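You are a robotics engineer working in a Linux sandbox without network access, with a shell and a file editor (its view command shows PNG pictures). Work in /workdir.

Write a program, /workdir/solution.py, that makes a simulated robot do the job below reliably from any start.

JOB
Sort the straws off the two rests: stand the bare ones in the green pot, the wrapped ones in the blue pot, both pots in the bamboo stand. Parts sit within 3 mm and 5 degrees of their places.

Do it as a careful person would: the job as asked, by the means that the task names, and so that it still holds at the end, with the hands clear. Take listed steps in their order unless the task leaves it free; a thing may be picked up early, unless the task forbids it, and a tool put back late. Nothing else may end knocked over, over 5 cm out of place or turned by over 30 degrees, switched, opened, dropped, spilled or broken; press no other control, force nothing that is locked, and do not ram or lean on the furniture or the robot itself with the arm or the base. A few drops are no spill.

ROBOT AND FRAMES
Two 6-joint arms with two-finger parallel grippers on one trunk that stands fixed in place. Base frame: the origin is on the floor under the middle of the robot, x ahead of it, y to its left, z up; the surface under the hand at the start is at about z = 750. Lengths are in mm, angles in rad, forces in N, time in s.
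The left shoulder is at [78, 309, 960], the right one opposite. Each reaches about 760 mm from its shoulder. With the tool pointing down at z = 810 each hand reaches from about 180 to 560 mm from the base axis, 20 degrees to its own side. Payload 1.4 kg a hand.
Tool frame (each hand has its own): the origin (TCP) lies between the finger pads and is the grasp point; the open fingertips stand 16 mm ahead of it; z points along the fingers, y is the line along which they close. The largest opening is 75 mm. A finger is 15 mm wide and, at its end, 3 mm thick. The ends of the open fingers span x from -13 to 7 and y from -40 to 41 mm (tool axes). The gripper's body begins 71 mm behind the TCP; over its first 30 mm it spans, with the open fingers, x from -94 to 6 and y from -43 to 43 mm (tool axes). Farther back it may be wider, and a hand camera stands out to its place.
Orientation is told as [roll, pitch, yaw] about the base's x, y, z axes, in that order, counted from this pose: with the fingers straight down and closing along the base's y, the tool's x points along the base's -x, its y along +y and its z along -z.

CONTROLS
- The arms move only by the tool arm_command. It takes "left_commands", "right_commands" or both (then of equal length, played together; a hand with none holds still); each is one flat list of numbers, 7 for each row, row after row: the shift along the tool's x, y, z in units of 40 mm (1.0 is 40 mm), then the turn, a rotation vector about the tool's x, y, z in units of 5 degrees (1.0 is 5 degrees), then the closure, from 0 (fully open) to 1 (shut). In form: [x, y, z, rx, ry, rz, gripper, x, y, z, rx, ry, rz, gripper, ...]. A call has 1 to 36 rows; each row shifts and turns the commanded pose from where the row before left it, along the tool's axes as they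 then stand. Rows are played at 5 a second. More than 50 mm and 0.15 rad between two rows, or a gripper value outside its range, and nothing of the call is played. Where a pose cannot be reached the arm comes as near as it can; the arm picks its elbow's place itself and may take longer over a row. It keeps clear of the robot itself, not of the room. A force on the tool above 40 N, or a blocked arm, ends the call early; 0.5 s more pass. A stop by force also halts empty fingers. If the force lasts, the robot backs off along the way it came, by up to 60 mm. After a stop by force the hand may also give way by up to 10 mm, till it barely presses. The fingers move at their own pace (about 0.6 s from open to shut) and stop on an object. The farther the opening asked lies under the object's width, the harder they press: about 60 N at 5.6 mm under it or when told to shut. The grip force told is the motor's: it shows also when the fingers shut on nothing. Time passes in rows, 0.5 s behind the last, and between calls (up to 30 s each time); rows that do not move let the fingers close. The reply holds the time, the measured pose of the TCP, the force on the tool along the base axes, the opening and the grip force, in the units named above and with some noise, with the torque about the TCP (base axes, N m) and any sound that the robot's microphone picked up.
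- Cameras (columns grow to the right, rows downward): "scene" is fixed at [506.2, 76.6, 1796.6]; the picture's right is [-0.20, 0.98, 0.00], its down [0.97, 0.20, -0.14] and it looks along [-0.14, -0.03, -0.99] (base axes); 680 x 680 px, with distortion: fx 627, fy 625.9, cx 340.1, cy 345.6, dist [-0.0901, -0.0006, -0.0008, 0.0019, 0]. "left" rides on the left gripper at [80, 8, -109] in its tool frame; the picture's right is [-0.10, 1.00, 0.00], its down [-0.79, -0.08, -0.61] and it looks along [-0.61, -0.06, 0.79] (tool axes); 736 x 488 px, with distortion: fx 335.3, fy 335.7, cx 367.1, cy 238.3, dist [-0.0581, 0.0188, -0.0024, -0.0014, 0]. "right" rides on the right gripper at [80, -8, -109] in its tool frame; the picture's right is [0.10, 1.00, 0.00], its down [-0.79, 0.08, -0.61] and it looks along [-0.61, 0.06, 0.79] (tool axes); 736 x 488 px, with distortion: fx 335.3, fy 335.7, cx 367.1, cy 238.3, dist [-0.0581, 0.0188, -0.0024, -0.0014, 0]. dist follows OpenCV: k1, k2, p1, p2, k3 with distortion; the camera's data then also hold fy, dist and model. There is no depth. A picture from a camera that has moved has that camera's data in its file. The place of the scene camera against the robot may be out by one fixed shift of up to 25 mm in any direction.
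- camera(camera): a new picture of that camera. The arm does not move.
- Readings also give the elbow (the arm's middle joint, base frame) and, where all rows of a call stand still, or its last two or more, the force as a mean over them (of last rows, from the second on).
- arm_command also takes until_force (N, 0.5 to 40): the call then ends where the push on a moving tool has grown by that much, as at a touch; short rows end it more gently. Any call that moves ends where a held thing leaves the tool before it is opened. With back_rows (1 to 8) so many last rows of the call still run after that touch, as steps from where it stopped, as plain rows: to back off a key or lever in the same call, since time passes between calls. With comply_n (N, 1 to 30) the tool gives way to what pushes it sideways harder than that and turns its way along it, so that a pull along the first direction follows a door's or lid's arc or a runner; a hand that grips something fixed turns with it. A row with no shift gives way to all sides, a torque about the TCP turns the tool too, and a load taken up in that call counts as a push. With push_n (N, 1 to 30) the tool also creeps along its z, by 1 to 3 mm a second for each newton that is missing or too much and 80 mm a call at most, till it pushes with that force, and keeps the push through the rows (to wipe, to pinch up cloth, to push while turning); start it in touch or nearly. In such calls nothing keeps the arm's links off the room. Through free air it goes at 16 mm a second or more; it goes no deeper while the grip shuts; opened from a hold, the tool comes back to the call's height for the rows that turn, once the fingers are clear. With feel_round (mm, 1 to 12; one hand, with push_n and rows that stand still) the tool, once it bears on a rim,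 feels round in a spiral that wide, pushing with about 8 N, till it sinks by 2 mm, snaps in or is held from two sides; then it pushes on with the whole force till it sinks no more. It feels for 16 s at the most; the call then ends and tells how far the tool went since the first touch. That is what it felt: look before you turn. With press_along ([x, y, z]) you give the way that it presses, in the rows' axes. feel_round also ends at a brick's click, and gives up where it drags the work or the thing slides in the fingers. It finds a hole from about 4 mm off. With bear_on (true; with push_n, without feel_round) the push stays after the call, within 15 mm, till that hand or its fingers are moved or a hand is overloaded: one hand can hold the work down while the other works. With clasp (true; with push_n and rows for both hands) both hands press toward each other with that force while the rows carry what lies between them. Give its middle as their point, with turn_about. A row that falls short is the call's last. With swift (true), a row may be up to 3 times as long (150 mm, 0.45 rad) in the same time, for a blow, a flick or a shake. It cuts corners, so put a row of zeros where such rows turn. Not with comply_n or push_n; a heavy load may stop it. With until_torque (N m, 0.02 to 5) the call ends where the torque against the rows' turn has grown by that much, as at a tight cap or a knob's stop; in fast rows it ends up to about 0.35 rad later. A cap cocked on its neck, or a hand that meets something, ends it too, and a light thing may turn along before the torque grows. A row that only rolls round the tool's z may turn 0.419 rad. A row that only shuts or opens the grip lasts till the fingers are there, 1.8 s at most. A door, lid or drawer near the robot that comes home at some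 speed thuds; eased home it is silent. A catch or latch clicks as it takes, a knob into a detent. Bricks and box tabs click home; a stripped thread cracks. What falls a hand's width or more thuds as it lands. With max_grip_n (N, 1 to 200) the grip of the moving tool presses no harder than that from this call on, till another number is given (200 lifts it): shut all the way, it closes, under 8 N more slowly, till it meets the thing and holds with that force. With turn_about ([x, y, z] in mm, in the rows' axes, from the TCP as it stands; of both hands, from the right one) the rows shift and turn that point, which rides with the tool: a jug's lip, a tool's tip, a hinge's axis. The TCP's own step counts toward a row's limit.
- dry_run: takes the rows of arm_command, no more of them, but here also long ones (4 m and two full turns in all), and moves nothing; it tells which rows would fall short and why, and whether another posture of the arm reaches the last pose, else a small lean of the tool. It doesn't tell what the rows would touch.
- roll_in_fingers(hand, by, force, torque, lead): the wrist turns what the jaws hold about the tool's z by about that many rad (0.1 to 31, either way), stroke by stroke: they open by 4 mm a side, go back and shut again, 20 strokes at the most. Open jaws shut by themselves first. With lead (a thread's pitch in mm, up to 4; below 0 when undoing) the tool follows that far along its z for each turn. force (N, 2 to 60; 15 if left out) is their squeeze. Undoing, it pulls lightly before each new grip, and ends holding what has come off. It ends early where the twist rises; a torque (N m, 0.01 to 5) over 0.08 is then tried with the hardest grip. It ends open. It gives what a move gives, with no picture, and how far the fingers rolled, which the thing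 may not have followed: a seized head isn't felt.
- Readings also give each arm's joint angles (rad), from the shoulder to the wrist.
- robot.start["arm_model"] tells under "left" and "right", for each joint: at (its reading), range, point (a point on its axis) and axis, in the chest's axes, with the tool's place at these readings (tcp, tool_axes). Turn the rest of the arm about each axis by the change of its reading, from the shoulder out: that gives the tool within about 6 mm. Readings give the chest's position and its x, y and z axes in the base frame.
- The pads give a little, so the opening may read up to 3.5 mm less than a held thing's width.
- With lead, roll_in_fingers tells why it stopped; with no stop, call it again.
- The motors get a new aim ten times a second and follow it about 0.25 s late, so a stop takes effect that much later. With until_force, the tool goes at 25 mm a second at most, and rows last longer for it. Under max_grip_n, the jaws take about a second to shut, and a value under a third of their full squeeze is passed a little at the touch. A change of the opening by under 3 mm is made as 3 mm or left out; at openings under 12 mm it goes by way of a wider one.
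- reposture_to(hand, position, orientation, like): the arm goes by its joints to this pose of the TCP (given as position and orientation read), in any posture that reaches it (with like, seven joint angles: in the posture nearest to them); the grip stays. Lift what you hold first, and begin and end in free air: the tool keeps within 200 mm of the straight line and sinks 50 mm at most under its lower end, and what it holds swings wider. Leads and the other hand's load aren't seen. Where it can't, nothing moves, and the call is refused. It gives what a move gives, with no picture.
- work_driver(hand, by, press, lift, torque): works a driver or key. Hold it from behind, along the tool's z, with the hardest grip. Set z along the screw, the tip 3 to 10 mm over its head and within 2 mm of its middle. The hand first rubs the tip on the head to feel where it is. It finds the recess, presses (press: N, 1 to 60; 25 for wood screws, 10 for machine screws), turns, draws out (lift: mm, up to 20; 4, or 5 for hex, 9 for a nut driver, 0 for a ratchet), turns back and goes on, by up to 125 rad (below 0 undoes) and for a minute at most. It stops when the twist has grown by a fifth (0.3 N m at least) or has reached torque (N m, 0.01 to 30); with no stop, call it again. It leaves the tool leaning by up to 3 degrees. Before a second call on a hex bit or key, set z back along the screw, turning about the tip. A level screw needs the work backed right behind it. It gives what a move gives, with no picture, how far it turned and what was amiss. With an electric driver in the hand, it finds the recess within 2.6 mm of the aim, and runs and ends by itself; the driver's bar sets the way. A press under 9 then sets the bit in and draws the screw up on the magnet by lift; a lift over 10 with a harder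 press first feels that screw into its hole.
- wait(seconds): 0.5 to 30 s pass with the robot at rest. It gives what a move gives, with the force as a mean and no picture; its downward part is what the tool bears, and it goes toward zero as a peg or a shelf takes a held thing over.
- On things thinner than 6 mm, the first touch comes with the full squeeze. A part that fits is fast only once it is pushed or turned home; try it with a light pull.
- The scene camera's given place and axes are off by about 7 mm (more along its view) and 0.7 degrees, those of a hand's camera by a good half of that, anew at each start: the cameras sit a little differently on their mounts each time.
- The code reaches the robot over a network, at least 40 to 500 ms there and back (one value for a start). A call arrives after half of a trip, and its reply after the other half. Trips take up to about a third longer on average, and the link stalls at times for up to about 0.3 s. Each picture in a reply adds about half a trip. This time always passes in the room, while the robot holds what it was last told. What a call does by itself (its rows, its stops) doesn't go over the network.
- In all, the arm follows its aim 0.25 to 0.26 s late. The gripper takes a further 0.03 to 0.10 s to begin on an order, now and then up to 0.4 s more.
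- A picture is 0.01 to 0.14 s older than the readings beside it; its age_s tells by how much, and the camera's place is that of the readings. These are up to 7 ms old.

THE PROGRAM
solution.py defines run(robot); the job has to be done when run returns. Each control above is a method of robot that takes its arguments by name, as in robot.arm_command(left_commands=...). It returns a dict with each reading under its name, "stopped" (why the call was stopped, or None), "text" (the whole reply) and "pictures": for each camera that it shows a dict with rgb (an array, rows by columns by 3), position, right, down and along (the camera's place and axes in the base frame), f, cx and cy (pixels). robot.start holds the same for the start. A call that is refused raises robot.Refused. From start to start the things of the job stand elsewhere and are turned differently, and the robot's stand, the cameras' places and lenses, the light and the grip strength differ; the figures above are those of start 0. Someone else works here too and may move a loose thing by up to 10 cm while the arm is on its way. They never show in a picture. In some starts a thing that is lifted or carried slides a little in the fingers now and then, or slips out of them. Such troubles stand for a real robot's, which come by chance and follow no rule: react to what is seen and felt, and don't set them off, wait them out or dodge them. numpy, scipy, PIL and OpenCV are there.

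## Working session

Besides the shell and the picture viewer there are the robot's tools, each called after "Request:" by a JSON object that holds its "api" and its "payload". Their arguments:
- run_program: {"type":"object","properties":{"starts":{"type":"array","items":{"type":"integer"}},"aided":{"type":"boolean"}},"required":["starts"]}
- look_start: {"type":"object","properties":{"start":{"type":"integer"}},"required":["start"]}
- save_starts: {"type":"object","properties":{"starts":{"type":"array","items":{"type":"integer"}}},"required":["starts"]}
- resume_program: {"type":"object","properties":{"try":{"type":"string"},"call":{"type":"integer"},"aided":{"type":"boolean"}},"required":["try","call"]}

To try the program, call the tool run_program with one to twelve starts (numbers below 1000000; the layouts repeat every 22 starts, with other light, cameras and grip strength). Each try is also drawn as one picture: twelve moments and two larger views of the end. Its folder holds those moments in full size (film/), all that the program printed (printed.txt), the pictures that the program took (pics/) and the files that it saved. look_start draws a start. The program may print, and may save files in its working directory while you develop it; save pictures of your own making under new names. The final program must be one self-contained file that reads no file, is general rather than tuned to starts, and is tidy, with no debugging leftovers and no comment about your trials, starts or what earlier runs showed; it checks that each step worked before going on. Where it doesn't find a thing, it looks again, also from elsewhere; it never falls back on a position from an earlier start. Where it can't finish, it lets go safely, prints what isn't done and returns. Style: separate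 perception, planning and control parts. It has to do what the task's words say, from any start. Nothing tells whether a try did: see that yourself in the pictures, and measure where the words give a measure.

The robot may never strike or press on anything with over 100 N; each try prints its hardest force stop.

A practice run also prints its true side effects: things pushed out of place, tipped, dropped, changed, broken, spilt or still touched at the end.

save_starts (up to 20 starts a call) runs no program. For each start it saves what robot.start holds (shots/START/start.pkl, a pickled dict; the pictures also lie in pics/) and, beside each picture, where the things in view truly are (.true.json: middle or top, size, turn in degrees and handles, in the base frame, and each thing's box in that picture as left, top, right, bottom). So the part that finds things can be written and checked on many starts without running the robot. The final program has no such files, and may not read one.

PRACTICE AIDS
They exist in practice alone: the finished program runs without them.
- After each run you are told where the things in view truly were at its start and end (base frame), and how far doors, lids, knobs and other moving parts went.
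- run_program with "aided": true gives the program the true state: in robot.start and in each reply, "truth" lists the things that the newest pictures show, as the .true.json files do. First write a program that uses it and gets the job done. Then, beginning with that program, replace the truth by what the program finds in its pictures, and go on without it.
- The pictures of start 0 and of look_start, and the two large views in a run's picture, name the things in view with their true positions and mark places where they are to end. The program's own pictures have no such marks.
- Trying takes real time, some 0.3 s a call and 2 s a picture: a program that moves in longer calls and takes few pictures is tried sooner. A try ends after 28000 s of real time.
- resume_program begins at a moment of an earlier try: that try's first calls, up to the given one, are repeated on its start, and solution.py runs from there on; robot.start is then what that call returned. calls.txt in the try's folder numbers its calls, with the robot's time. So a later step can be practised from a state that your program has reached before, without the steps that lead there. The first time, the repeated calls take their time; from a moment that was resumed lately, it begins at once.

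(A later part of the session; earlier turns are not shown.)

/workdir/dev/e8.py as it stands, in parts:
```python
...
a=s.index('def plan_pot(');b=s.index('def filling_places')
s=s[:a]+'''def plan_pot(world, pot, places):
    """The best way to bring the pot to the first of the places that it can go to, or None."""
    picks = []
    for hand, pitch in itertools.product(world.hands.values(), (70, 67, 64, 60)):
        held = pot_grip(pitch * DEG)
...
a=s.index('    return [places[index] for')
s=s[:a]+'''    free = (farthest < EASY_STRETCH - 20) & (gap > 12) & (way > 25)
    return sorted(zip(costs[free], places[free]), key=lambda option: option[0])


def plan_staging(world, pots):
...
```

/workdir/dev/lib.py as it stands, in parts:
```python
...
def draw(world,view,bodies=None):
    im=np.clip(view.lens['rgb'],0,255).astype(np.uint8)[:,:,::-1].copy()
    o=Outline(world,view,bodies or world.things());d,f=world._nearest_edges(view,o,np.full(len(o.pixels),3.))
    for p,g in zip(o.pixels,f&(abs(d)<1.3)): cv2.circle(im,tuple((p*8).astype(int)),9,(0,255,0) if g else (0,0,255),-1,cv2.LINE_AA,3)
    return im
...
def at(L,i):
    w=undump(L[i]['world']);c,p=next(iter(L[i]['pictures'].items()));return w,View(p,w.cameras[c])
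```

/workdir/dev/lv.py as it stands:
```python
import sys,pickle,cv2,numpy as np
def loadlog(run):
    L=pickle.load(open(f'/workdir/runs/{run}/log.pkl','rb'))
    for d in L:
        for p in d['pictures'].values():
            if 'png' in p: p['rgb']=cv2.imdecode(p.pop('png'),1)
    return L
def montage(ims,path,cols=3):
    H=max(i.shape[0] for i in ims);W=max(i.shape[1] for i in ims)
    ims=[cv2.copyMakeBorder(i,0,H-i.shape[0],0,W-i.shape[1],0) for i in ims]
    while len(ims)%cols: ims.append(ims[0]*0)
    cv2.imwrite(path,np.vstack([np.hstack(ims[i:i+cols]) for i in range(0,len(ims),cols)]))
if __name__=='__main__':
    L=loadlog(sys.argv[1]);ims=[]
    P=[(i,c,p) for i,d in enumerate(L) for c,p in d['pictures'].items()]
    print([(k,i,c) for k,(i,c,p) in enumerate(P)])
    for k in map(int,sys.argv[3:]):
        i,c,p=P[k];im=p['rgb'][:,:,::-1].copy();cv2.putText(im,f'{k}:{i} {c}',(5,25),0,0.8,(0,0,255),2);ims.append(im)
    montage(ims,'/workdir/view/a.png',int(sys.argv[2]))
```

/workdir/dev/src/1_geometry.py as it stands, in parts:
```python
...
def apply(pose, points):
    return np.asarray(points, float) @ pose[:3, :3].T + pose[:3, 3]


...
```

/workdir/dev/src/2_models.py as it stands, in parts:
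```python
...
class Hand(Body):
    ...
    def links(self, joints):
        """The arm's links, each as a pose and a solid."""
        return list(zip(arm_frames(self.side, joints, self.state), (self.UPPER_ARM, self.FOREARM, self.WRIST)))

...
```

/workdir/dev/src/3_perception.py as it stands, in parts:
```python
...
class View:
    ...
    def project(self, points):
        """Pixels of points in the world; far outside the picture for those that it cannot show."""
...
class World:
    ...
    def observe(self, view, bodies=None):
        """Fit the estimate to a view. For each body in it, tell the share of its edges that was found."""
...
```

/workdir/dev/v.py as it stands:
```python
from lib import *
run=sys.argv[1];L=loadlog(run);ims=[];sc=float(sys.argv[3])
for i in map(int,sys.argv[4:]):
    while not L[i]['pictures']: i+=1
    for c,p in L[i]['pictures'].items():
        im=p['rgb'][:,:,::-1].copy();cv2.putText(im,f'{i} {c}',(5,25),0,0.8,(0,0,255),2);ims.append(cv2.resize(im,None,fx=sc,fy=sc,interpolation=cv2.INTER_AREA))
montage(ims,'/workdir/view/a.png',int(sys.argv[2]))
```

```bash
cd /workdir/runs/008_start11; cat printed.txt | head -50 | cut -c1-200; grep -v "hardest press\|stops so far" dev.txt | cut -c1-240 | sed -n 1,150p
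```

```text
Trouble: there is no notch for the bare straw
Trouble: there is no notch for the bare straw
Trouble: there is no notch for the bare straw
Trouble: there is no notch for the bare straw
Trouble: there is no notch for the bare straw
Trouble: there is no notch for the bare straw
Trouble: there is no notch for the bare straw
Trouble: there is no notch for the bare straw
Trouble: there is no notch for the bare straw
Trouble: there is no notch for the bare straw
Trouble: there is no notch for the bare straw
Trouble: there is no notch for the bare straw
Trouble: there is no notch for the bare straw
Trouble: there is no notch for the bare straw
Trouble: there is no notch for the bare straw
Trouble: there is no notch for the bare straw
Trouble: the green pot is not where it was
Trouble: the green pot cannot be found
Trouble: the green pot cannot be found
Trouble: the green pot cannot be found
Trouble: the green pot cannot be found
Trouble: the green pot cannot be found
Trouble: the green pot cannot be found
Trouble: the green pot cannot be found
Trouble: the green pot cannot be found
Trouble: the green pot cannot be found
Trouble: the green pot cannot be found
Trouble: the green pot cannot be found
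Trouble: the green pot cannot be found
Trouble: the green pot cannot be found
Trouble: the green pot cannot be found
Trouble: the green pot cannot be found
Trouble: the green pot is not where it was
Trouble: the green pot cannot be found
Trouble: the green pot cannot be found
Trouble: the green pot cannot be found
Trouble: the green pot cannot be found
Trouble: the green pot cannot be found
Trouble: the green pot cannot be found
Trouble: the green pot cannot be found
Trouble: there is no notch for the bare straw
Trouble: the green pot cannot be found
Trouble: the green pot cannot be found
Trouble: the green pot cannot be found
Trouble: the green pot cannot be found
Trouble: the green pot cannot be found
Trouble: the green pot cannot be found
Trouble: the green pot cannot be found
Trouble: the green pot is not where it was
Trouble: the green pot cannot be found
  found stand [501.9 -49.9 750. ]
  found rest [ 569.7 -285.9  750. ]
  found rest [522.  239.2 750. ]
  found pot [626.1  42.3 750. ]
  found pot [ 716.1 -106.   750. ]
POT 33 green pot right [696.7 -60.  750. ]
  36 right green_pot=1.00 true-est [ 2.9  1.5 -0.2] tilt 0/0.0
  38 right green_pot=0.98 true-est [ 3.2  1.5 -0.2] tilt 0/0.0
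  shut 45 62.0 3.2
  48 right *green_pot=0.92 true-est [2.3 0.6 1.3] tilt 0/0.7
  49 left stand=1.00 *green_pot=0.87 true-est [2.5 1.  0.4] tilt 0/1.4
  54 right *green_pot=0.96 true-est [1.6 1.4 0.1] tilt 1/0.1
  55 left stand=1.00 *green_pot=1.00 true-est [ 1.7  1.7 -0.1] tilt 1/0.1
  63 right green_pot=1.00 true-est [ 2.5  2.4 -0.6] tilt 0/0.1
  64 left green_pot=1.00 true-est [ 2.5  2.6 -0.7] tilt 0/0.1
  placed [-1.2 -2.6  0.5]
SORT 65 left bare straw drop 50  t=14
  68 left rest=0.78 bare_straw=1.00 lean -49.4 true-est [-6.4  0.5 -0.8] tilt 90/90.0
  shut 72 6.4 9.7
  75 left *bare_straw=0.59 lean 3.3 true-est [-0.2  1.6 36.5] tilt 1/2.3
  76 right bare_straw=0.00 green_pot=1.00 *bare_straw=0.79 lean 4.9 true-est [ 1.6  1.  36.7] tilt 1/0.9 true-est [ 3.   2.  -0.6] tilt 0/0.1
  78 left *bare_straw=0.77 lean 4.1 true-est [ 0.8 -0.6 -1.8] tilt 0/0.8
  79 right bare_straw=0.00 green_pot=1.00 *bare_straw=1.00 lean 4.9 true-est [ 1.1 -0.8 -1.7] tilt 0/0.4 true-est [ 3.   2.  -0.5] tilt 0/0.1
SORT 82 left bare straw drop 50  t=16
  84 left rest=1.00 bare_straw=1.00 lean -52.3 true-est [ 1.7  0.4 -0.8] tilt 90/90.0
  shut 88 6.4 9.8
  91 left *bare_straw=0.73 lean 2.1 true-est [-1.3  0.8 43.8] tilt 0/3.5
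  92 right green_pot=1.00 *bare_straw=0.71 lean 4.7 true-est [ 1.5 -0.2 44. ] tilt 0/0.8 true-est [ 3.1  2.1 -0.5] tilt 0/0.1
  94 left *bare_straw=0.64 lean 4.2 true-est [ 1.2  0.3 -0.7] tilt 1/0.6
  95 right green_pot=1.00 *bare_straw=0.93 lean 5.1 true-est [ 1.6  0.1 -0.6] tilt 1/0.5 true-est [ 3.   2.1 -0.5] tilt 0/0.1
SORT 98 left bare straw drop 50  t=18
  100 left rest=0.72 bare_straw=1.00 lean -3.9 true-est [ 8.2  0.7 -0.6] tilt 90/90.0
  shut 104 6.4 9.9
  107 left *bare_straw=0.86 lean 1.9 true-est [-2.6  3.5 50.9] tilt 1/3.3
  108 right green_pot=0.97 *bare_straw=0.75 lean 5.9 true-est [ 2.1  0.4 51.2] tilt 1/0.8 true-est [ 2.9  2.  -0.4] tilt 0/0.1
  110 left *bare_straw=0.83 lean 4.5 true-est [-0.3  0.7  5. ] tilt 1/0.8
  111 right green_pot=0.97 *bare_straw=1.00 lean 5.8 true-est [ 0.8 -0.   5.1] tilt 1/0.6 true-est [ 2.9  2.  -0.4] tilt 0/0.1
   # 113 None ['heard: thud']
SORT 114 left bare straw drop 56  t=19
  116 left rest=1.00 bare_straw=1.00 lean -57.8 true-est [-2.8  0.7 -0.8] tilt 90/90.0
  shut 125 6.4 9.3
  128 left *bare_straw=0.73 lean 2.9 true-est [-0.1  0.4 41.3] tilt 1/2.6
  129 right green_pot=0.95 *bare_straw=0.79 lean 4.5 true-est [ 1.5 -0.2 41.4] tilt 1/1.1 true-est [ 2.8  1.7 -0.4] tilt 0/0.1
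  131 left *bare_straw=0.64 lean 3.9 true-est [ 0.8  0.2 -3.8] tilt 1/0.8
  132 right green_pot=0.95 *bare_straw=1.00 lean 5.0 true-est [ 1.3 -0.1 -3.7] tilt 1/0.4 true-est [ 2.8  1.7 -0.4] tilt 0/0.1
SORT 135 right bare straw drop 62 relay t=23
  138 right rest=0.92 bare_straw=0.89 lean 4.2 true-est [ 5.3  0.7 -0.7] tilt 90/90.0
  shut 142 6.4 10.0
  145 right *bare_straw=0.60 lean 18.3 true-est [ 1.7 -3.2 46.1] tilt 0/1.1
  146 left green_pot=0.91 *bare_straw=0.83 lean 20.3 true-est [ 4.3 -1.8 46.1] tilt 0/0.9 true-est [ 2.5  1.9 -0.4] tilt 0/0.1
  148 right *bare_straw=0.58 lean 20.2 true-est [1.5 1.7 6.3] tilt 1/0.2
  149 left green_pot=0.91 *bare_straw=0.92 lean 19.8 true-est [1.9 1.9 6.4] tilt 1/0.4 true-est [ 2.4  1.9 -0.4] tilt 0/0.1
TROUBLE 149 there is no notch for the bare straw
RECOVER 149
STOCK 149
  cands False [('8.8', array([522., 218.])), ('7.4', array([528., 312.])), ('7.3', array([500., 198.]))]
  stray 157 bare straw [540.  217.8 759.9] False true-est [ 139.  -262.8   93.1] tilt 13/90.0
  stray 162 bare straw [477.  308.5 778.2] False true-est [ 202.  -353.5   74.8] tilt 13/87.9
  stray 167 bare straw [548.4 202.5 754.2] False true-est [ 130.6 -247.5   98.8] tilt 13/80.9
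  cands True [('3.4', array([434., 238.])), ('2.3', array([592., 186.])), ('1.9', array([542., 258.]))]
  stock 8 {False: 0, True: 0}
TROUBLE 167 there is no notch for the bare straw
RECOVER 167
STOCK 167
  cands False [('8.7', array([520., 218.])), ('7.9', array([522., 312.])), ('7.5', array([492., 198.]))]
  stray 173 bare straw [518.9 214.5 776.8] False true-est [ 160.1 -259.5   76.2] tilt 13/88.9
  stray 178 bare straw [475.1 308.7 778.4] False true-est [ 203.9 -353.7   74.6] tilt 13/88.3
  stray 183 bare straw [510.  200.6 746.2] False true-est [ 169.  -245.6  106.8] tilt 13/88.0
  cands True [('3.3', array([434., 238.])), ('2.3', array([544., 282.])), ('2.3', array([592., 186.]))]
  stock 8 {False: 0, True: 0}
TROUBLE 183 there is no notch for the bare straw
RECOVER 183
STOCK 183
  cands False [('8.6', array([518., 218.])), ('7.7', array([502., 312.])), ('7.1', array([496., 198.]))]
  stray 189 bare straw [527. 218. 760.] False true-est [ 152. -263.   93.] tilt 13/90.0
  stray 194 bare straw [501.  307.3 776.7] False true-est [ 178.  -352.3   76.3] tilt 13/88.3
  stray 199 bare straw [536.1 201.4 749.3] False true-est [ 142.9 -246.4  103.7] tilt 13/89.9
  cands True [('3.3', array([434., 238.])), ('2.3', array([592., 186.])), ('2.2', array([540., 232.]))]
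  stock 8 {False: 0, True: 0}
TROUBLE 199 there is no notch for the bare straw
RECOVER 199
STOCK 199
  cands False [('8.4', array([518., 218.])), ('7.7', array([504., 312.])), ('7.3', array([474., 198.]))]
  stray 205 bare straw [517.9 218.3 746.3] False true-est [ 161.1 -263.3  106.7] tilt 13/89.2
  stray 210 bare straw [485.  307.9 777.5] False true-est [ 194.  -352.9   75.5] tilt 13/88.5
  stray 215 bare straw [496.1 199.2 751.8] False true-est [ 182.9 -244.2  101.2] tilt 13/86.5
  cands True [('3.6', array([434., 238.])), ('2.3', array([592., 186.])), ('2.1', array([542., 258.]))]
  stock 8 {False: 0, True: 0}
TROUBLE 215 there is no notch for the bare straw
RECOVER 215
STOCK 215
  cands False [('8.2', array([518., 218.])), ('7.7', array([504., 312.])), ('7.1', array([474., 198.]))]
  stray 221 bare straw [531. 218. 760.] False true-est [ 148. -263.   93.] tilt 13/90.0
  stray 226 bare straw [473.9 308.5 778.5] False true-est [ 205.1 -353.5   74.5] tilt 13/88.6
  stray 231 bare straw [513.4 201.2 742.9] False true-est [ 165.6 -246.2  110.1] tilt 13/88.6
  cands True [('3.1', array([434., 264.])), ('2.3', array([592., 190.])), ('2.1', array([542., 258.]))]
  stock 8 {False: 0, True: 0}
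TROUBLE 231 there is no notch for the bare straw
RECOVER 231
STOCK 231
  cands False [('8.4', array([518., 218.])), ('7.7', array([504., 312.])), ('7.2', array([494., 198.]))]
  stray 237 bare straw [527. 218. 760.] False true-est [ 152. -263.   93.] tilt 13/90.0
  stray 242 bare straw [473.  308.6 778.6] False true-est [ 206.  -353.6   74.4] tilt 13/88.6
  stray 247 bare straw [528.1 202.5 752.3] False true-est [ 150.9 -247.5  100.7] tilt 13/88.6
  cands True [('3.1', array([434., 264.])), ('2.3', array([542., 258.])), ('2.2', array([592., 190.]))]
  stock 8 {False: 0, True: 0}
TROUBLE 247 there is no notch for the bare straw
RECOVER 247
STOCK 247
  cands False [('8.2', array([536., 216.])), ('7.8', array([504., 312.])), ('7.2', array([516., 196.]))]
  stray 253 bare straw [540.1 216.  760. ] False true-est [ 138.9 -261.    93. ] tilt 13/90.0
  stray 258 bare straw [519.  311.3 760. ] False true-est [ 160.  -356.3   93. ] tilt 13/90.0
  stray 263 bare straw [541.  199.4 746. ] False true-est [ 138.  -244.4  107. ] tilt 13/89.8
  cands True [('3.6', array([434., 238.])), ('2.4', array([542., 258.])), ('2.1', array([592., 188.]))]
  stock 8 {False: 0, True: 0}
TROUBLE 263 there is no notch for the bare straw
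TROUBLE 263 there is no notch for the bare straw
RECOVER 263
STOCK 263
  cands False [('8.5', array([536., 216.])), ('7.8', array([504., 312.])), ('7.1', array([516., 196.]))]
  stray 269 bare straw [539. 216. 760.] False true-est [ 140. -261.   93.] tilt 13/90.0
  stray 274 bare straw [474.9 308.1 778.3] False true-est [ 204.1 -353.1   74.7] tilt 13/88.4
  stray 279 bare straw [551.9 200.4 749.5] False true-est [ 127.1 -245.4  103.5] tilt 13/87.2
  cands True [('3.3', array([434., 250.])), ('2.2', array([542., 258.])), ('2.1', array([592., 188.]))]
  stock 8 {False: 0, True: 0}
TROUBLE 279 there is no notch for the bare straw
RECOVER 279
STOCK 279
  cands False [('8.1', array([518., 216.])), ('7.6', array([504., 312.])), ('7.4', array([514., 196.]))]
  stray 285 bare straw [527.9 212.6 774.1] False true-est [ 151.1 -257.6   78.9] tilt 13/89.1
  stray 290 bare straw [474.9 308.1 778.1] False true-est [ 204.1 -353.1   74.9] tilt 13/88.5
  stray 295 bare straw [539.  198.9 747.9] False true-est [ 140.  -243.9  105.1] tilt 13/89.5
  cands True [('3.5', array([434., 238.])), ('2.4', array([542., 258.])), ('2.3', array([592., 188.]))]
  stock 8 {False: 0, True: 0}
TROUBLE 295 there is no notch for the bare straw
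RECOVER 295
STOCK 295
  cands False [('8.3', array([536., 216.])), ('7.6', array([504., 312.])), ('7.3', array([514., 196.]))]
  stray 301 bare straw [546.8 211.2 742.8] False true-est [ 132.2 -256.2  110.2] tilt 13/88.1
  stray 306 bare straw [498.  312.3 760. ] False true-est [ 181.  -357.3   93. ] tilt 13/90.0
  stray 311 bare straw [540.  199.5 745.5] False true-est [ 139.  -244.5  107.5] tilt 13/89.7
  cands True [('3.5', array([434., 238.])), ('2.4', array([544., 282.])), ('2.2', array([592., 190.]))]
  stock 8 {False: 0, True: 0}
TROUBLE 311 there is no notch for the bare straw
RECOVER 311
STOCK 311
  cands False [('8.4', array([518., 216.])), ('7.9', array([504., 312.])), ('7.1', array([524., 196.]))]
  stray 317 bare straw [521.9 213.2 774.6] False true-est [ 157.1 -258.2   78.4] tilt 13/88.8
  stray 322 bare straw [472.9 308.6 778.8] False true-est [ 206.1 -353.6   74.2] tilt 13/88.6
  stray 327 bare straw [540.  198.9 747. ] False true-est [ 139.  -243.9  106. ] tilt 13/89.3
```

```bash
cd /workdir/dev; python v.py 008_start1 2 1.0 354 362 209 220 | tail -3
```

```text
(no output)
```

View /workdir/view/a.png

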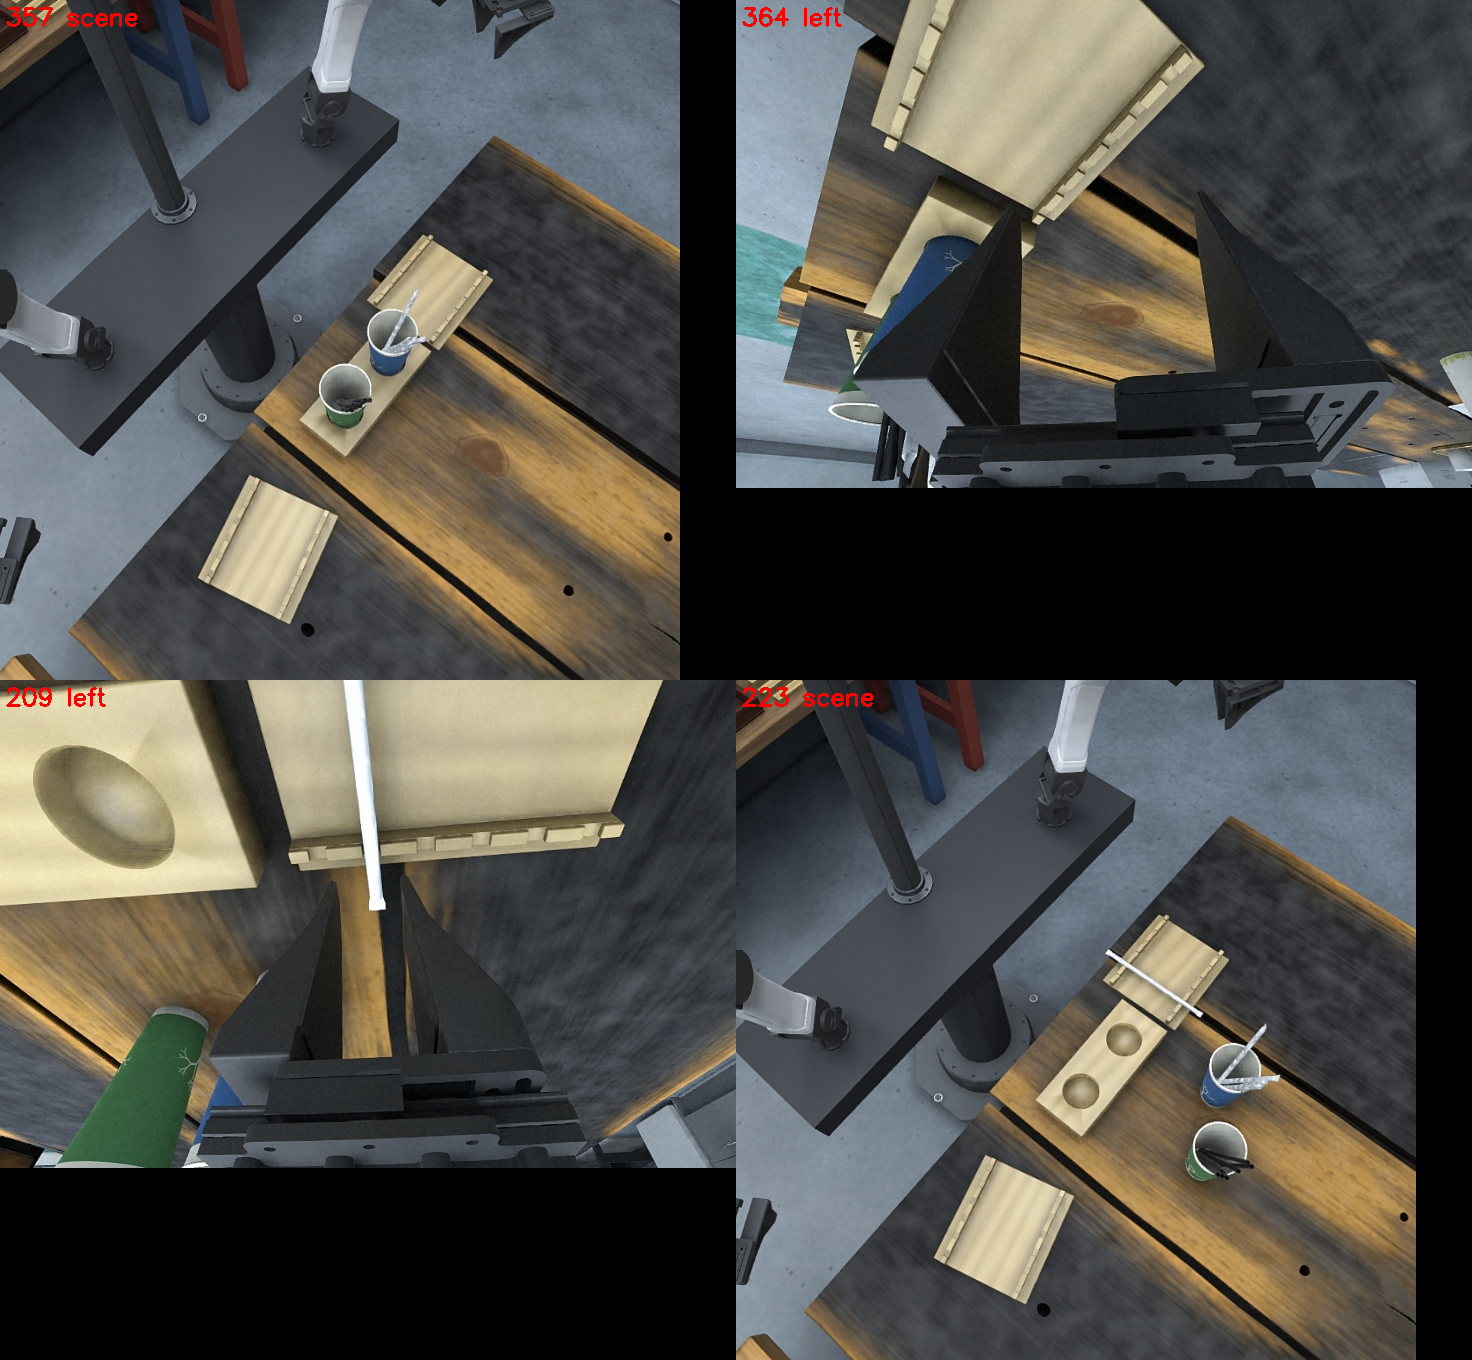

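```bash
cd /workdir/dev; cat > t7.py <<'E'
from lib import *
L=loadlog('008_start1')
for i in list(range(205,222))+list(range(234,243)):
    d=L[i]
    if 'left_position' not in d: print(i,d['call']);continue
    print(i,d['call'],len(d['args'].get('left_commands',[]))//7,len(d['args'].get('right_commands',[]))//7,np.array(d['left_position']),np.array(d['left_orientation']),np.array(d['left_force']),np.array(d['left_joint angles']),d['left_elbow'],d['left_grip_width'])
for i in (211,212,217,218,219): print(L[i]['text'][:1200])
E
python t7.py; ls ../runs/008_start1/film; sed -n 205,222p ../runs/008_start1/calls.txt | cut -c1-200
```

```text
205 arm_command 15 0 [649.8  66.8 985.6] [ 0.2  -1.44 -0.56] [ 0.7 -0.7  1.4] [ 0.39  0.63  0.    1.64 -0.56  1.6  -0.02] [223.0, 234.0, 1172.8] 6.5
206 arm_command 3 0 [649.7  66.7 985.6] [ 0.2  -1.43 -0.55] [ 0.4 -0.7  0.2] [ 0.39  0.63  0.    1.64 -0.56  1.6  -0.02] [223.0, 234.0, 1172.8] 26.7
207 arm_command 6 0 [ 611.8   84.8 1019.1] [ 0.19 -1.44 -0.55] [ 4.1 -0.7 -0.1] [ 0.38  0.43  0.    1.81 -0.53  1.59 -0.02] [181.1, 251.9, 1200.0] 26.7
208 arm_command 33 0 [469.  162.3 840.5] [ 0.03 -0.07 -0.03] [-4.4  1.1 -0.4] [0.31 0.82 0.   1.21 1.05 1.62 0.28] [263.2, 234.0, 1138.9] 26.7
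209 camera
210 arm_command 4 0 [504.9 161.5 809.3] [ 0.03 -0.08 -0.02] [-5.   1.6  1.4] [0.29 1.01 0.   0.99 1.07 1.62 0.27] [292.9, 228.9, 1100.2] 26.7
211 arm_command 4 0 [518.2 158.6 798.8] [ 0.01 -0.13 -0.02] [0.1 1.1 4.8] [0.29 1.03 0.   1.   0.99 1.62 0.27] [296.1, 229.1, 1097.0] 26.7
212 arm_command 4 0 [517.8 159.8 796.8] [ 0.01 -0.13 -0.02] [-0.8  2.7  6.2] [0.29 1.03 0.   1.   0.99 1.62 0.26] [296.0, 230.0, 1096.1] 26.7
213 arm_command 4 0 [513.  159.9 796.3] [ 0.02 -0.11 -0.03] [1.  2.1 7.4] [0.29 1.03 0.   1.   1.01 1.62 0.27] [296.9, 229.0, 1094.8] 26.7
214 arm_command 3 0 [509.4 160.8 796.6] [ 0.02 -0.09 -0.02] [-0.8  2.7  9.1] [0.29 1.03 0.   1.   1.03 1.62 0.27] [296.1, 229.0, 1095.1] 26.7
215 arm_command 3 0 [507.  161.  796.9] [ 0.03 -0.08 -0.02] [2.2 1.4 9.8] [0.29 1.03 0.   1.   1.03 1.62 0.27] [296.1, 229.0, 1095.1] 26.7
216 arm_command 5 0 [516.  158.8 782.9] [ 0.01 -0.13 -0.02] [ 3.5  1.6 13.8] [0.29 1.04 0.   1.04 0.94 1.62 0.27] [297.1, 228.9, 1094.0] 26.7
217 arm_command 4 0 [518.3 159.6 779.7] [ 0.01 -0.13 -0.03] [ 4.9  1.9 15.8] [0.29 1.05 0.   1.03 0.93 1.62 0.26] [298.0, 229.3, 1092.0] 26.7
218 arm_command 4 0 [514.  161.6 780.8] [ 0.02 -0.11 -0.02] [ 3.2  2.8 16.4] [0.29 1.05 0.   1.02 0.97 1.62 0.26] [299.0, 229.1, 1089.9] 26.7
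219 arm_command 3 0 [525.8 158.3 781.4] [ 0.01 -0.15 -0.02] [-0.3 -0.5 -0.6] [0.29 1.05 0.   1.02 0.92 1.62 0.27] [299.0, 229.1, 1089.9] 26.7
220 arm_command 10 0 [509.3 162.5 827.2] [ 0.02 -0.1  -0.02] [ 0.4 -0.5 -1.1] [0.29 0.99 0.   0.96 1.11 1.62 0.27] [291.0, 231.1, 1104.9] 26.7
221 arm_command 21 0 [ 250.7  562.1 1021.1] [ 0.   -0.17  0.96] [1.1 1.4 0. ] [-0.94  0.23  0.    1.39  1.35  1.57  0.02] [106.0, 363.9, 1217.0] 26.7
234 arm_command 0 27 [ 249.1  561.5 1022.6] [ 0.   -0.17  0.96] [ 0.   0.2 -0.2] [-0.95  0.22  0.    1.4   1.35  1.57  0.02] [104.9, 362.1, 1218.0] 26.7
235 arm_command 20 0 [468.  162.1 846.4] [ 0.03  0.02 -0.03] [-3.   0.8  0.5] [0.3  0.92 0.   1.03 1.22 1.59 0.27] [279.0, 231.3, 1121.0] 26.7
236 camera
237 arm_command 8 0 [505.3 163.8 813.9] [ 0.02  0.01 -0.02] [0.4 1.2 0.4] [0.28 1.15 0.   0.72 1.29 1.59 0.26] [311.1, 228.0, 1068.0] 26.7
238 arm_command 4 0 [505.9 163.  794.7] [ 0.03  0.02 -0.02] [-1.5  0.2  0.9] [0.28 1.19 0.   0.72 1.26 1.59 0.26] [313.8, 227.0, 1058.9] 26.7
239 arm_command 5 0 [502.4 162.7 777.1] [ 0.03  0.03 -0.03] [-3.9  1.4  1.6] [0.28 1.19 0.   0.79 1.2  1.59 0.26] [314.9, 226.0, 1057.9] 26.7
240 arm_command 5 0 [502.8 162.6 776.2] [ 0.03  0.03 -0.03] [ 4.5 -1.   1.5] [0.28 1.2  0.   0.77 1.21 1.59 0.26] [315.0, 225.0, 1055.0] 7.0
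241 arm_command 9 0 [503.2 164.6 836.3] [ 0.03  0.03 -0.02] [ 5.4 -1.2 -0.4] [0.28 1.16 0.   0.61 1.4  1.59 0.26] [312.0, 227.1, 1065.0] 7.0
242 arm_command 36 0 [ 657.2   54.9 1178.7] [ 0.12 -1.44 -0.5 ] [ 2.2 -0.8  1.6] [ 0.4   0.62  0.    0.87  0.21  1.59 -0.01] [219.9, 233.0, 1174.9] 7.0
clock: 523.6
left_position: [518.2, 158.6, 798.8]
left_orientation: [0.012, -0.131, -0.019]
left_force: [0.1, 1.1, 4.8]
left_moment: [-0.12, -0.31, -0.01]
left_grip_width: 26.7
left_finger_force: 0.0
left_joint angles: [0.291, 1.026, 0.0, 0.998, 0.993, 1.618, 0.269]
left_elbow: [296.1, 229.1, 1097.0]
right_position: [483.0, -150.9, 1000.0]
right_orientation: [-0.01, -0.817, 1.023]
right_force: [-0.4, 0.2, -0.6]
right_moment: [-0.02, -0.03, -0.05]
right_grip_width: 75.1
right_finger_force: 0.0
right_joint angles: [0.19, 0.25, 0.0, 1.602, 0.66, 1.011, -0.641]
right_elbow: [144.0, -283.8, 1215.9]
left joints allow a turn about the tool's z of: [2.443, -1.745]
the left forearm leant on something, up to 8 N
chest position: [0.1, -0.1, 960.0]
chest axes: [[1.0, 0.0, 0.0002], [0.0, 1.0, 0.0], [-0.0002, 0.0, 1.0]]
clock: 525.1
left_position: [517.8, 159.8, 796.8]
left_orientation: [0.014, -0.126, -0.024]
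left_force: [-0.8, 2.7, 6.2]
left_moment: [-0.21, -0.59, 0.04]
left_grip_width: 26.7
left_finger_force: 0.2
left_joint angles: [0.29, 1.031, 0.0, 0.998, 0.995, 1.618, 0.264]
left_elbow: [296.0, 230.0, 1096.1]
right_position: [483.0, -150.8, 1000.0]
right_orientation: [-0.01, -0.817, 1.023]
right_force: [1.0, -0.4, 0.1]
right_moment: [-0.03, 0.0, -0.01]
right_grip_width: 75.1
right_finger_force: 0.0
right_joint angles: [0.19, 0.25, 0.0, 1.602, 0.66, 1.011, -0.641]
right_elbow: [144.0, -283.8, 1215.9]
left joints allow a turn about the tool's z of: [2.269, -1.745]
the left forearm leant on something, up to 15 N
chest position: [-0.0, -0.1, 960.0]
chest axes: [[1.0, 0.0, 0.0003], [0.0, 1.0, 0.0], [-0.0003, 0.0, 1.0]]
clock: 532.5
left_position: [518.3, 159.6, 779.7]
left_orientation: [0.014, -0.133, -0.025]
left_force: [4.9, 1.9, 15.8]
left_moment: [-0.49, -1.53, 0.01]
left_grip_width: 26.7
left_finger_force: 0.1
left_joint angles: [0.29, 1.049, 0.0, 1.035, 0.934, 1.618, 0.264]
left_elbow: [298.0, 229.3, 1092.0]
right_position: [483.0, -150.8, 1000.1]
right_orientation: [-0.01, -0.817, 1.023]
right_force: [0.4, 0.6, 0.1]
right_moment: [-0.01, -0.01, -0.04]
right_grip_width: 75.1
right_finger_force: 0.1
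right_joint angles: [0.19, 0.25, 0.0, 1.602, 0.66, 1.011, -0.641]
right_elbow: [143.0, -284.0, 1215.9]
left joints allow a turn about the tool's z of: [2.269, -1.745]
the left forearm leant on something, up to 34 N
chest position: [-0.8, 0.1, 960.1]
chest axes: [[1.0, 0.0, 0.0007], [0.0, 1.0, 0.0], [-0.0007, 0.0, 1.0]]
hardest press of base, trunk or arm so far: 34 N
clock: 534.0
left_position: [514.0, 161.6, 780.8]
left_orientation: [0.019, -0.108, -0.023]
left_force: [3.2, 2.8, 16.4]
left_moment: [-0.51, -1.77, -0.01]
left_grip_width: 26.7
left_finger_force: 0.0
left_joint angles: [0.288, 1.054, 0.0, 1.021, 0.967, 1.618, 0.264]
left_elbow: [299.0, 229.1, 1089.9]
right_position: [482.9, -150.9, 1000.1]
right_orientation: [-0.01, -0.817, 1.023]
right_force: [0.2, 1.0, -0.1]
right_moment: [-0.03, 0.0, -0.01]
right_grip_width: 75.1
right_finger_force: 0.0
right_joint angles: [0.19, 0.25, 0.0, 1.602, 0.66, 1.009, -0.641]
right_elbow: [143.0, -284.0, 1215.9]
left joints allow a turn about the tool's z of: [2.269, -1.745]
the left forearm leant on something, up to 37 N
chest position: [-0.8, 0.2, 960.1]
chest axes: [[1.0, 0.0, 0.0008], [0.0, 1.0, -0.0001], [-0.0008, 0.0001, 1.0]]
hardest press of base, trunk or arm so far: 37 N
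clock: 535.2
left_position: [525.8, 158.3, 781.4]
left_orientation: [0.007, -0.155, -0.016]
left_force: [-0.3, -0.5, -0.6]
left_moment: [0.0, -0.05, 0.0]
left_grip_width: 26.7
left_finger_force: 0.1
left_joint angles: [0.288, 1.054, 0.0, 1.016, 0.923, 1.618, 0.269]
left_elbow: [299.0, 229.1, 1089.9]
right_position: [483.0, -150.9, 1000.0]
right_orientation: [-0.011, -0.817, 1.021]
right_force: [0.0, 0.4, -0.9]
right_moment: [0.03, -0.03, 0.0]
right_grip_width: 75.1
right_finger_force: 0.0
right_joint angles: [0.19, 0.25, 0.0, 1.602, 0.66, 1.011, -0.639]
right_elbow: [143.0, -284.0, 1215.9]
left joints allow a turn about the tool's z of: [2.269, -1.745]
the left forearm leant on something, up to 43 N
chest position: [0.1, 0.0, 960.0]
chest axes: [[1.0, 0.0, 0.0], [0.0, 1.0, 0.0], [0.0, 0.0, 1.0]]
hardest press of base, trunk or arm so far: 42 N
stops so far: 1
stopped in row 3 (left hand): the arm was blocked (forearm on something outside); the commanded pose is now the measured one
00_0s.png
01_114s.png
02_247s.png
03_582s.png
04_854s.png
05_1258s.png
06_1541s.png
07_1764s.png
08_1891s.png
09_2059s.png
10_2184s.png
11_2350s.png
205 509.1 s arm_command
206 510.6 s arm_command
207 512.6 s arm_command
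208 520.1 s arm_command
209 520.3 s camera
210 522.1 s arm_command
211 523.6 s arm_command
212 525.1 s arm_command
213 526.6 s arm_command
214 527.9 s arm_command
215 529.2 s arm_command
216 531.0 s arm_command
217 532.5 s arm_command
218 534.0 s arm_command
219 535.2 s arm_command
220 538.0 s arm_command
221 542.9 s arm_command
222 549.1 s arm_command
```

```bash
cd /workdir/dev; cat > t7.py <<'E'
from lib import *
L=loadlog('008_start1')
for i in (209,223):
  for t in L[i]['truth']:
    if 'sleeve' in t['name'] or 'pot' in t['name']: print(i,{k:v for k,v in t.items() if k not in('box',)})
def over(i):
    w,v=at(L,i);im=np.ascontiguousarray(v.lens['rgb'][:,:,::-1]);S=2;im=cv2.resize(im,None,fx=S,fy=S)
    for h in w.hands.values():
        if v.camera.parent is h: continue
        for k,(pose,part) in enumerate([(h.pose,p) for p in h.parts]+h.links(h.joints)):
            px=v.project(apply(pose,part.corners))
            if px.min()>-900: cv2.polylines(im,[cv2.convexHull((px*S).astype(np.int32))],True,[(0,0,255),(0,255,0),(255,0,0),(0,255,255)][k%4],1)
    return im
ims=[over(i) for i in (204,274,341,98)]
montage([cv2.resize(i,None,fx=0.68,fy=0.68,interpolation=cv2.INTER_AREA) for i in ims],'/workdir/view/a.png',2)
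E
python t7.py
```

```text
209 {'name': 'green paper pot', 'centre': [686.0, -57.0, 824.0], 'size': [82.0, 82.0, 148.0], 'yaw': 60.0, 'tilt': 0, 'foot_top_z': [750.0, 898.0]}
209 {'name': 'blue paper pot', 'centre': [633.0, 74.0, 824.0], 'size': [82.0, 82.0, 148.0], 'yaw': 47.0, 'tilt': 0, 'foot_top_z': [750.0, 898.0]}
209 {'name': 'sleeved straw', 'centre': [655.0, 64.0, 861.0], 'size': [8.0, 8.0, 220.0], 'yaw': -112.0, 'tilt': 164, 'foot_top_z': [754.0, 967.0]}
209 {'name': 'sleeved straw', 'centre': [619.0, 90.0, 859.0], 'size': [8.0, 8.0, 220.0], 'yaw': -57.0, 'tilt': 160, 'foot_top_z': [753.0, 964.0]}
209 {'name': 'sleeved straw', 'centre': [417.0, 162.0, 772.0], 'size': [8.0, 8.0, 220.0], 'yaw': -89.0, 'tilt': 90, 'foot_top_z': [768.0, 776.0]}
209 {'name': 'sleeved straw', 'centre': [657.0, 85.0, 862.0], 'size': [8.0, 8.0, 220.0], 'yaw': -60.0, 'tilt': 167, 'foot_top_z': [754.0, 971.0]}
209 {'name': 'sleeved straw', 'centre': [646.0, 91.0, 859.0], 'size': [8.0, 8.0, 220.0], 'yaw': -72.0, 'tilt': 160, 'foot_top_z': [754.0, 963.0]}
223 {'name': 'green paper pot', 'centre': [686.0, -57.0, 824.0], 'size': [82.0, 82.0, 148.0], 'yaw': 60.0, 'tilt': 0, 'foot_top_z': [750.0, 898.0]}
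223 {'name': 'blue paper pot', 'centre': [633.0, 65.0, 824.0], 'size': [82.0, 82.0, 148.0], 'yaw': 48.0, 'tilt': 0, 'foot_top_z': [750.0, 898.0]}
223 {'name': 'sleeved straw', 'centre': [651.0, 51.0, 860.0], 'size': [8.0, 8.0, 220.0], 'yaw': -112.0, 'tilt': 163, 'foot_top_z': [754.0, 967.0]}
223 {'name': 'sleeved straw', 'centre': [628.0, 83.0, 858.0], 'size': [8.0, 8.0, 220.0], 'yaw': -58.0, 'tilt': 158, 'foot_top_z': [753.0, 962.0]}
223 {'name': 'sleeved straw', 'centre': [417.0, 162.0, 772.0], 'size': [8.0, 8.0, 220.0], 'yaw': -89.0, 'tilt': 90, 'foot_top_z': [768.0, 776.0]}
223 {'name': 'sleeved straw', 'centre': [657.0, 56.0, 862.0], 'size': [8.0, 8.0, 220.0], 'yaw': -58.0, 'tilt': 167, 'foot_top_z': [754.0, 971.0]}
223 {'name': 'sleeved straw', 'centre': [651.0, 68.0, 857.0], 'size': [8.0, 8.0, 220.0], 'yaw': -72.0, 'tilt': 158, 'foot_top_z': [753.0, 961.0]}
```

View /workdir/view/a.png

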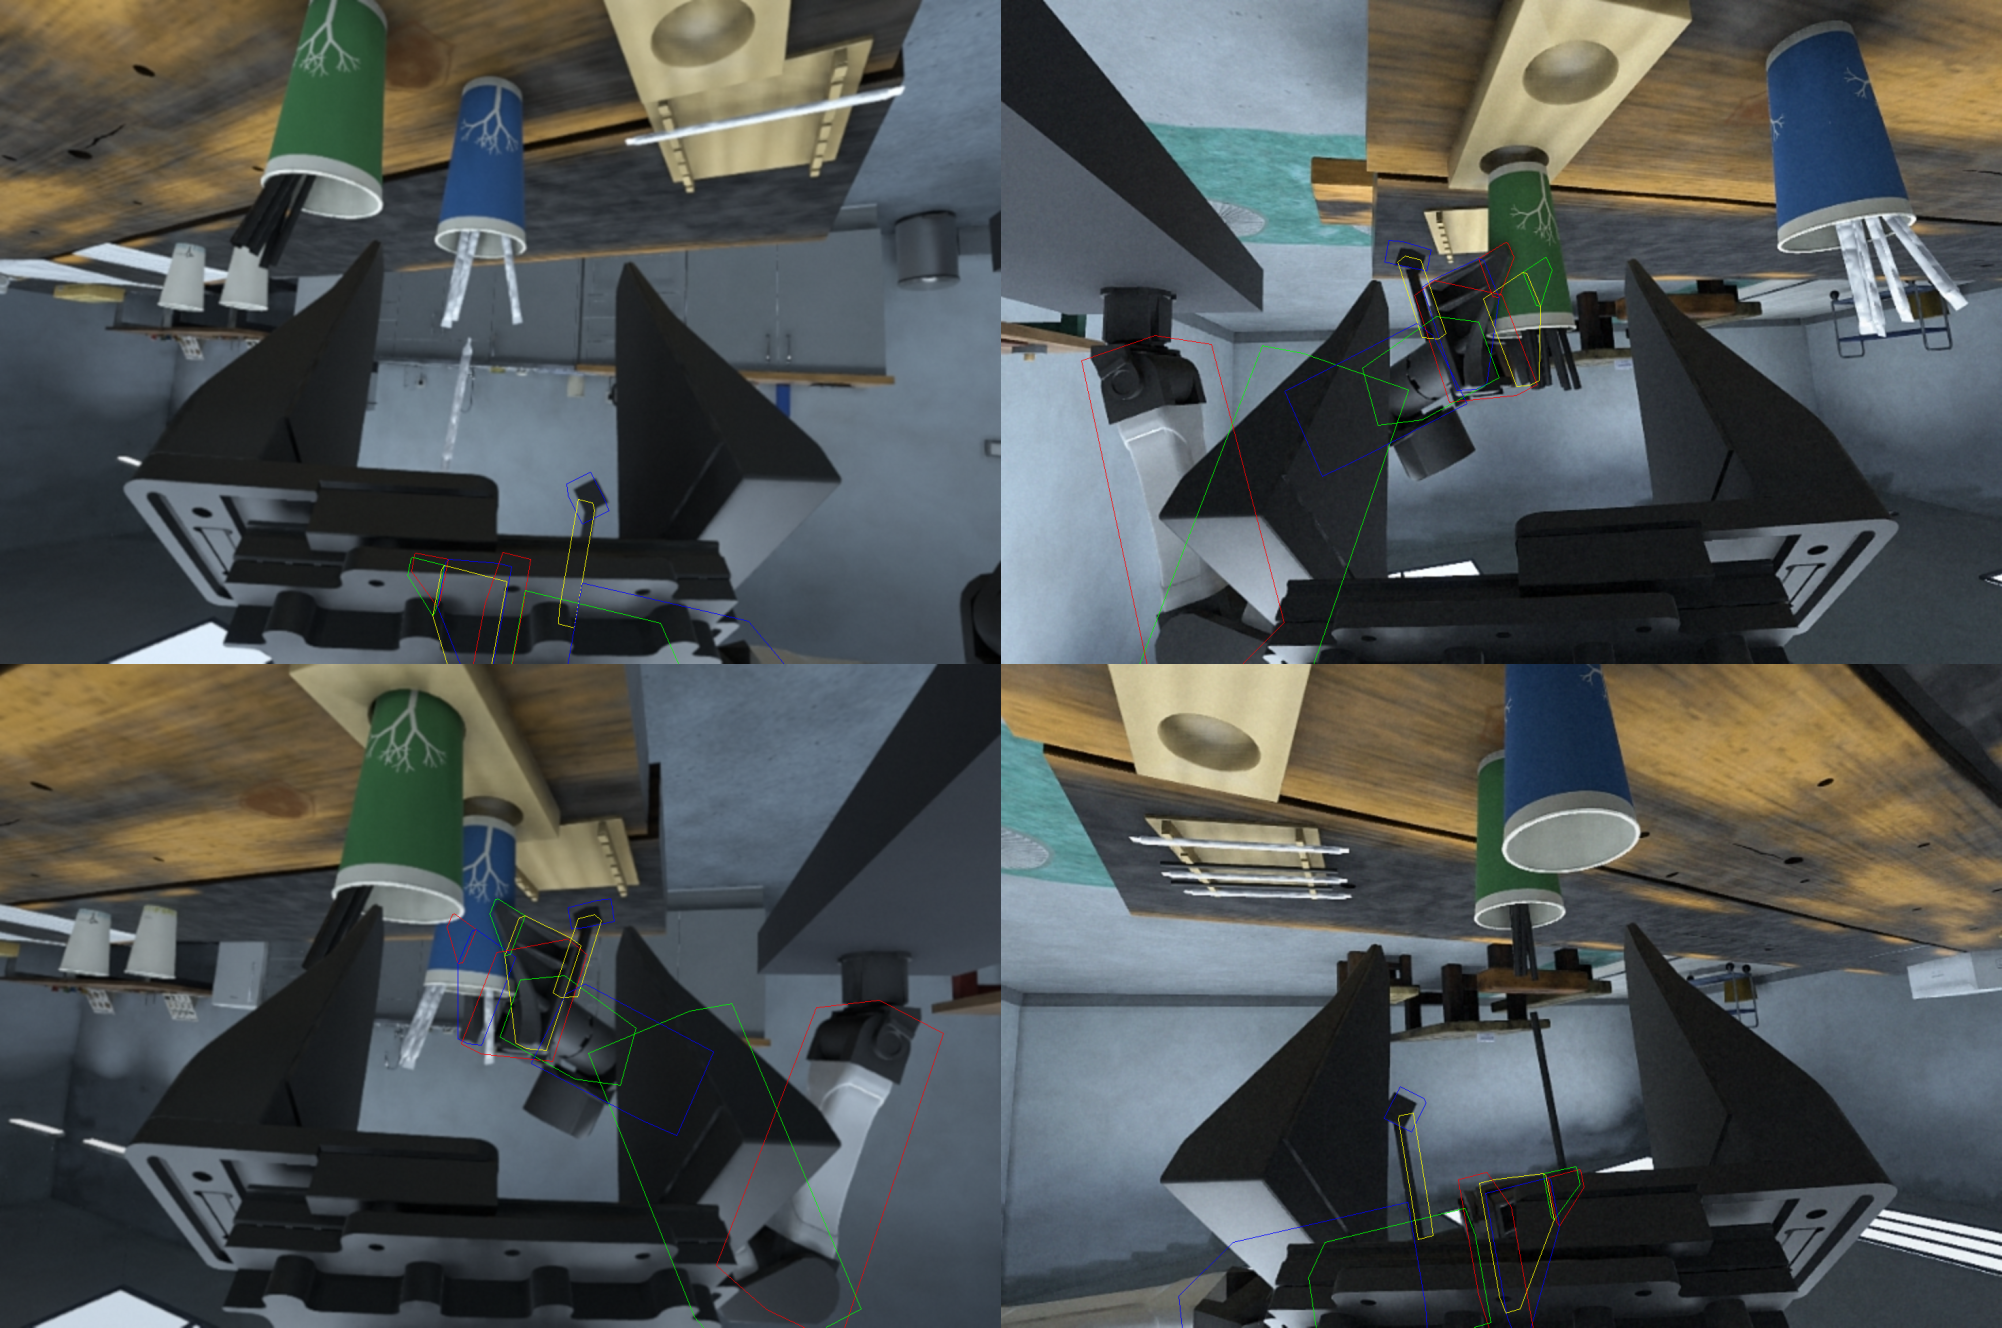

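```bash
cd /workdir/dev; cat > t8.py <<'E'
from lib import *
L=loadlog(sys.argv[1]);ims=[]
for i in map(int,sys.argv[2:]):
    w,v=at(L,i);sh=w.observe(v);print(i,{b.name:round(s,2) for b,s in sh.items()})
    ims.append(draw(w,v))
montage(ims,'/workdir/view/a.png',2)
E
python t8.py 008_start1 340 386 273 387 308 318
```

```text
340 {'stand': np.float64(0.95), 'rest': np.float64(1.0), 'green pot': np.float64(1.0), 'blue pot': np.float64(0.65)}
386 {'stand': np.float64(0.88), 'rest': np.float64(0.89), 'green pot': np.float64(1.0), 'blue pot': np.float64(0.53)}
273 {'stand': np.float64(0.78), 'rest': np.float64(0.99), 'blue pot': np.float64(1.0), 'green pot': np.float64(1.0)}
387 {'stand': np.float64(0.97), 'rest': np.float64(0.9), 'green pot': np.float64(1.0), 'blue pot': np.float64(0.38)}
308 {'stand': np.float64(0.74), 'rest': np.float64(0.99), 'blue pot': np.float64(1.0), 'green pot': np.float64(0.94)}
318 {'stand': np.float64(1.0), 'blue pot': np.float64(0.91), 'green pot': np.float64(0.37)}
```

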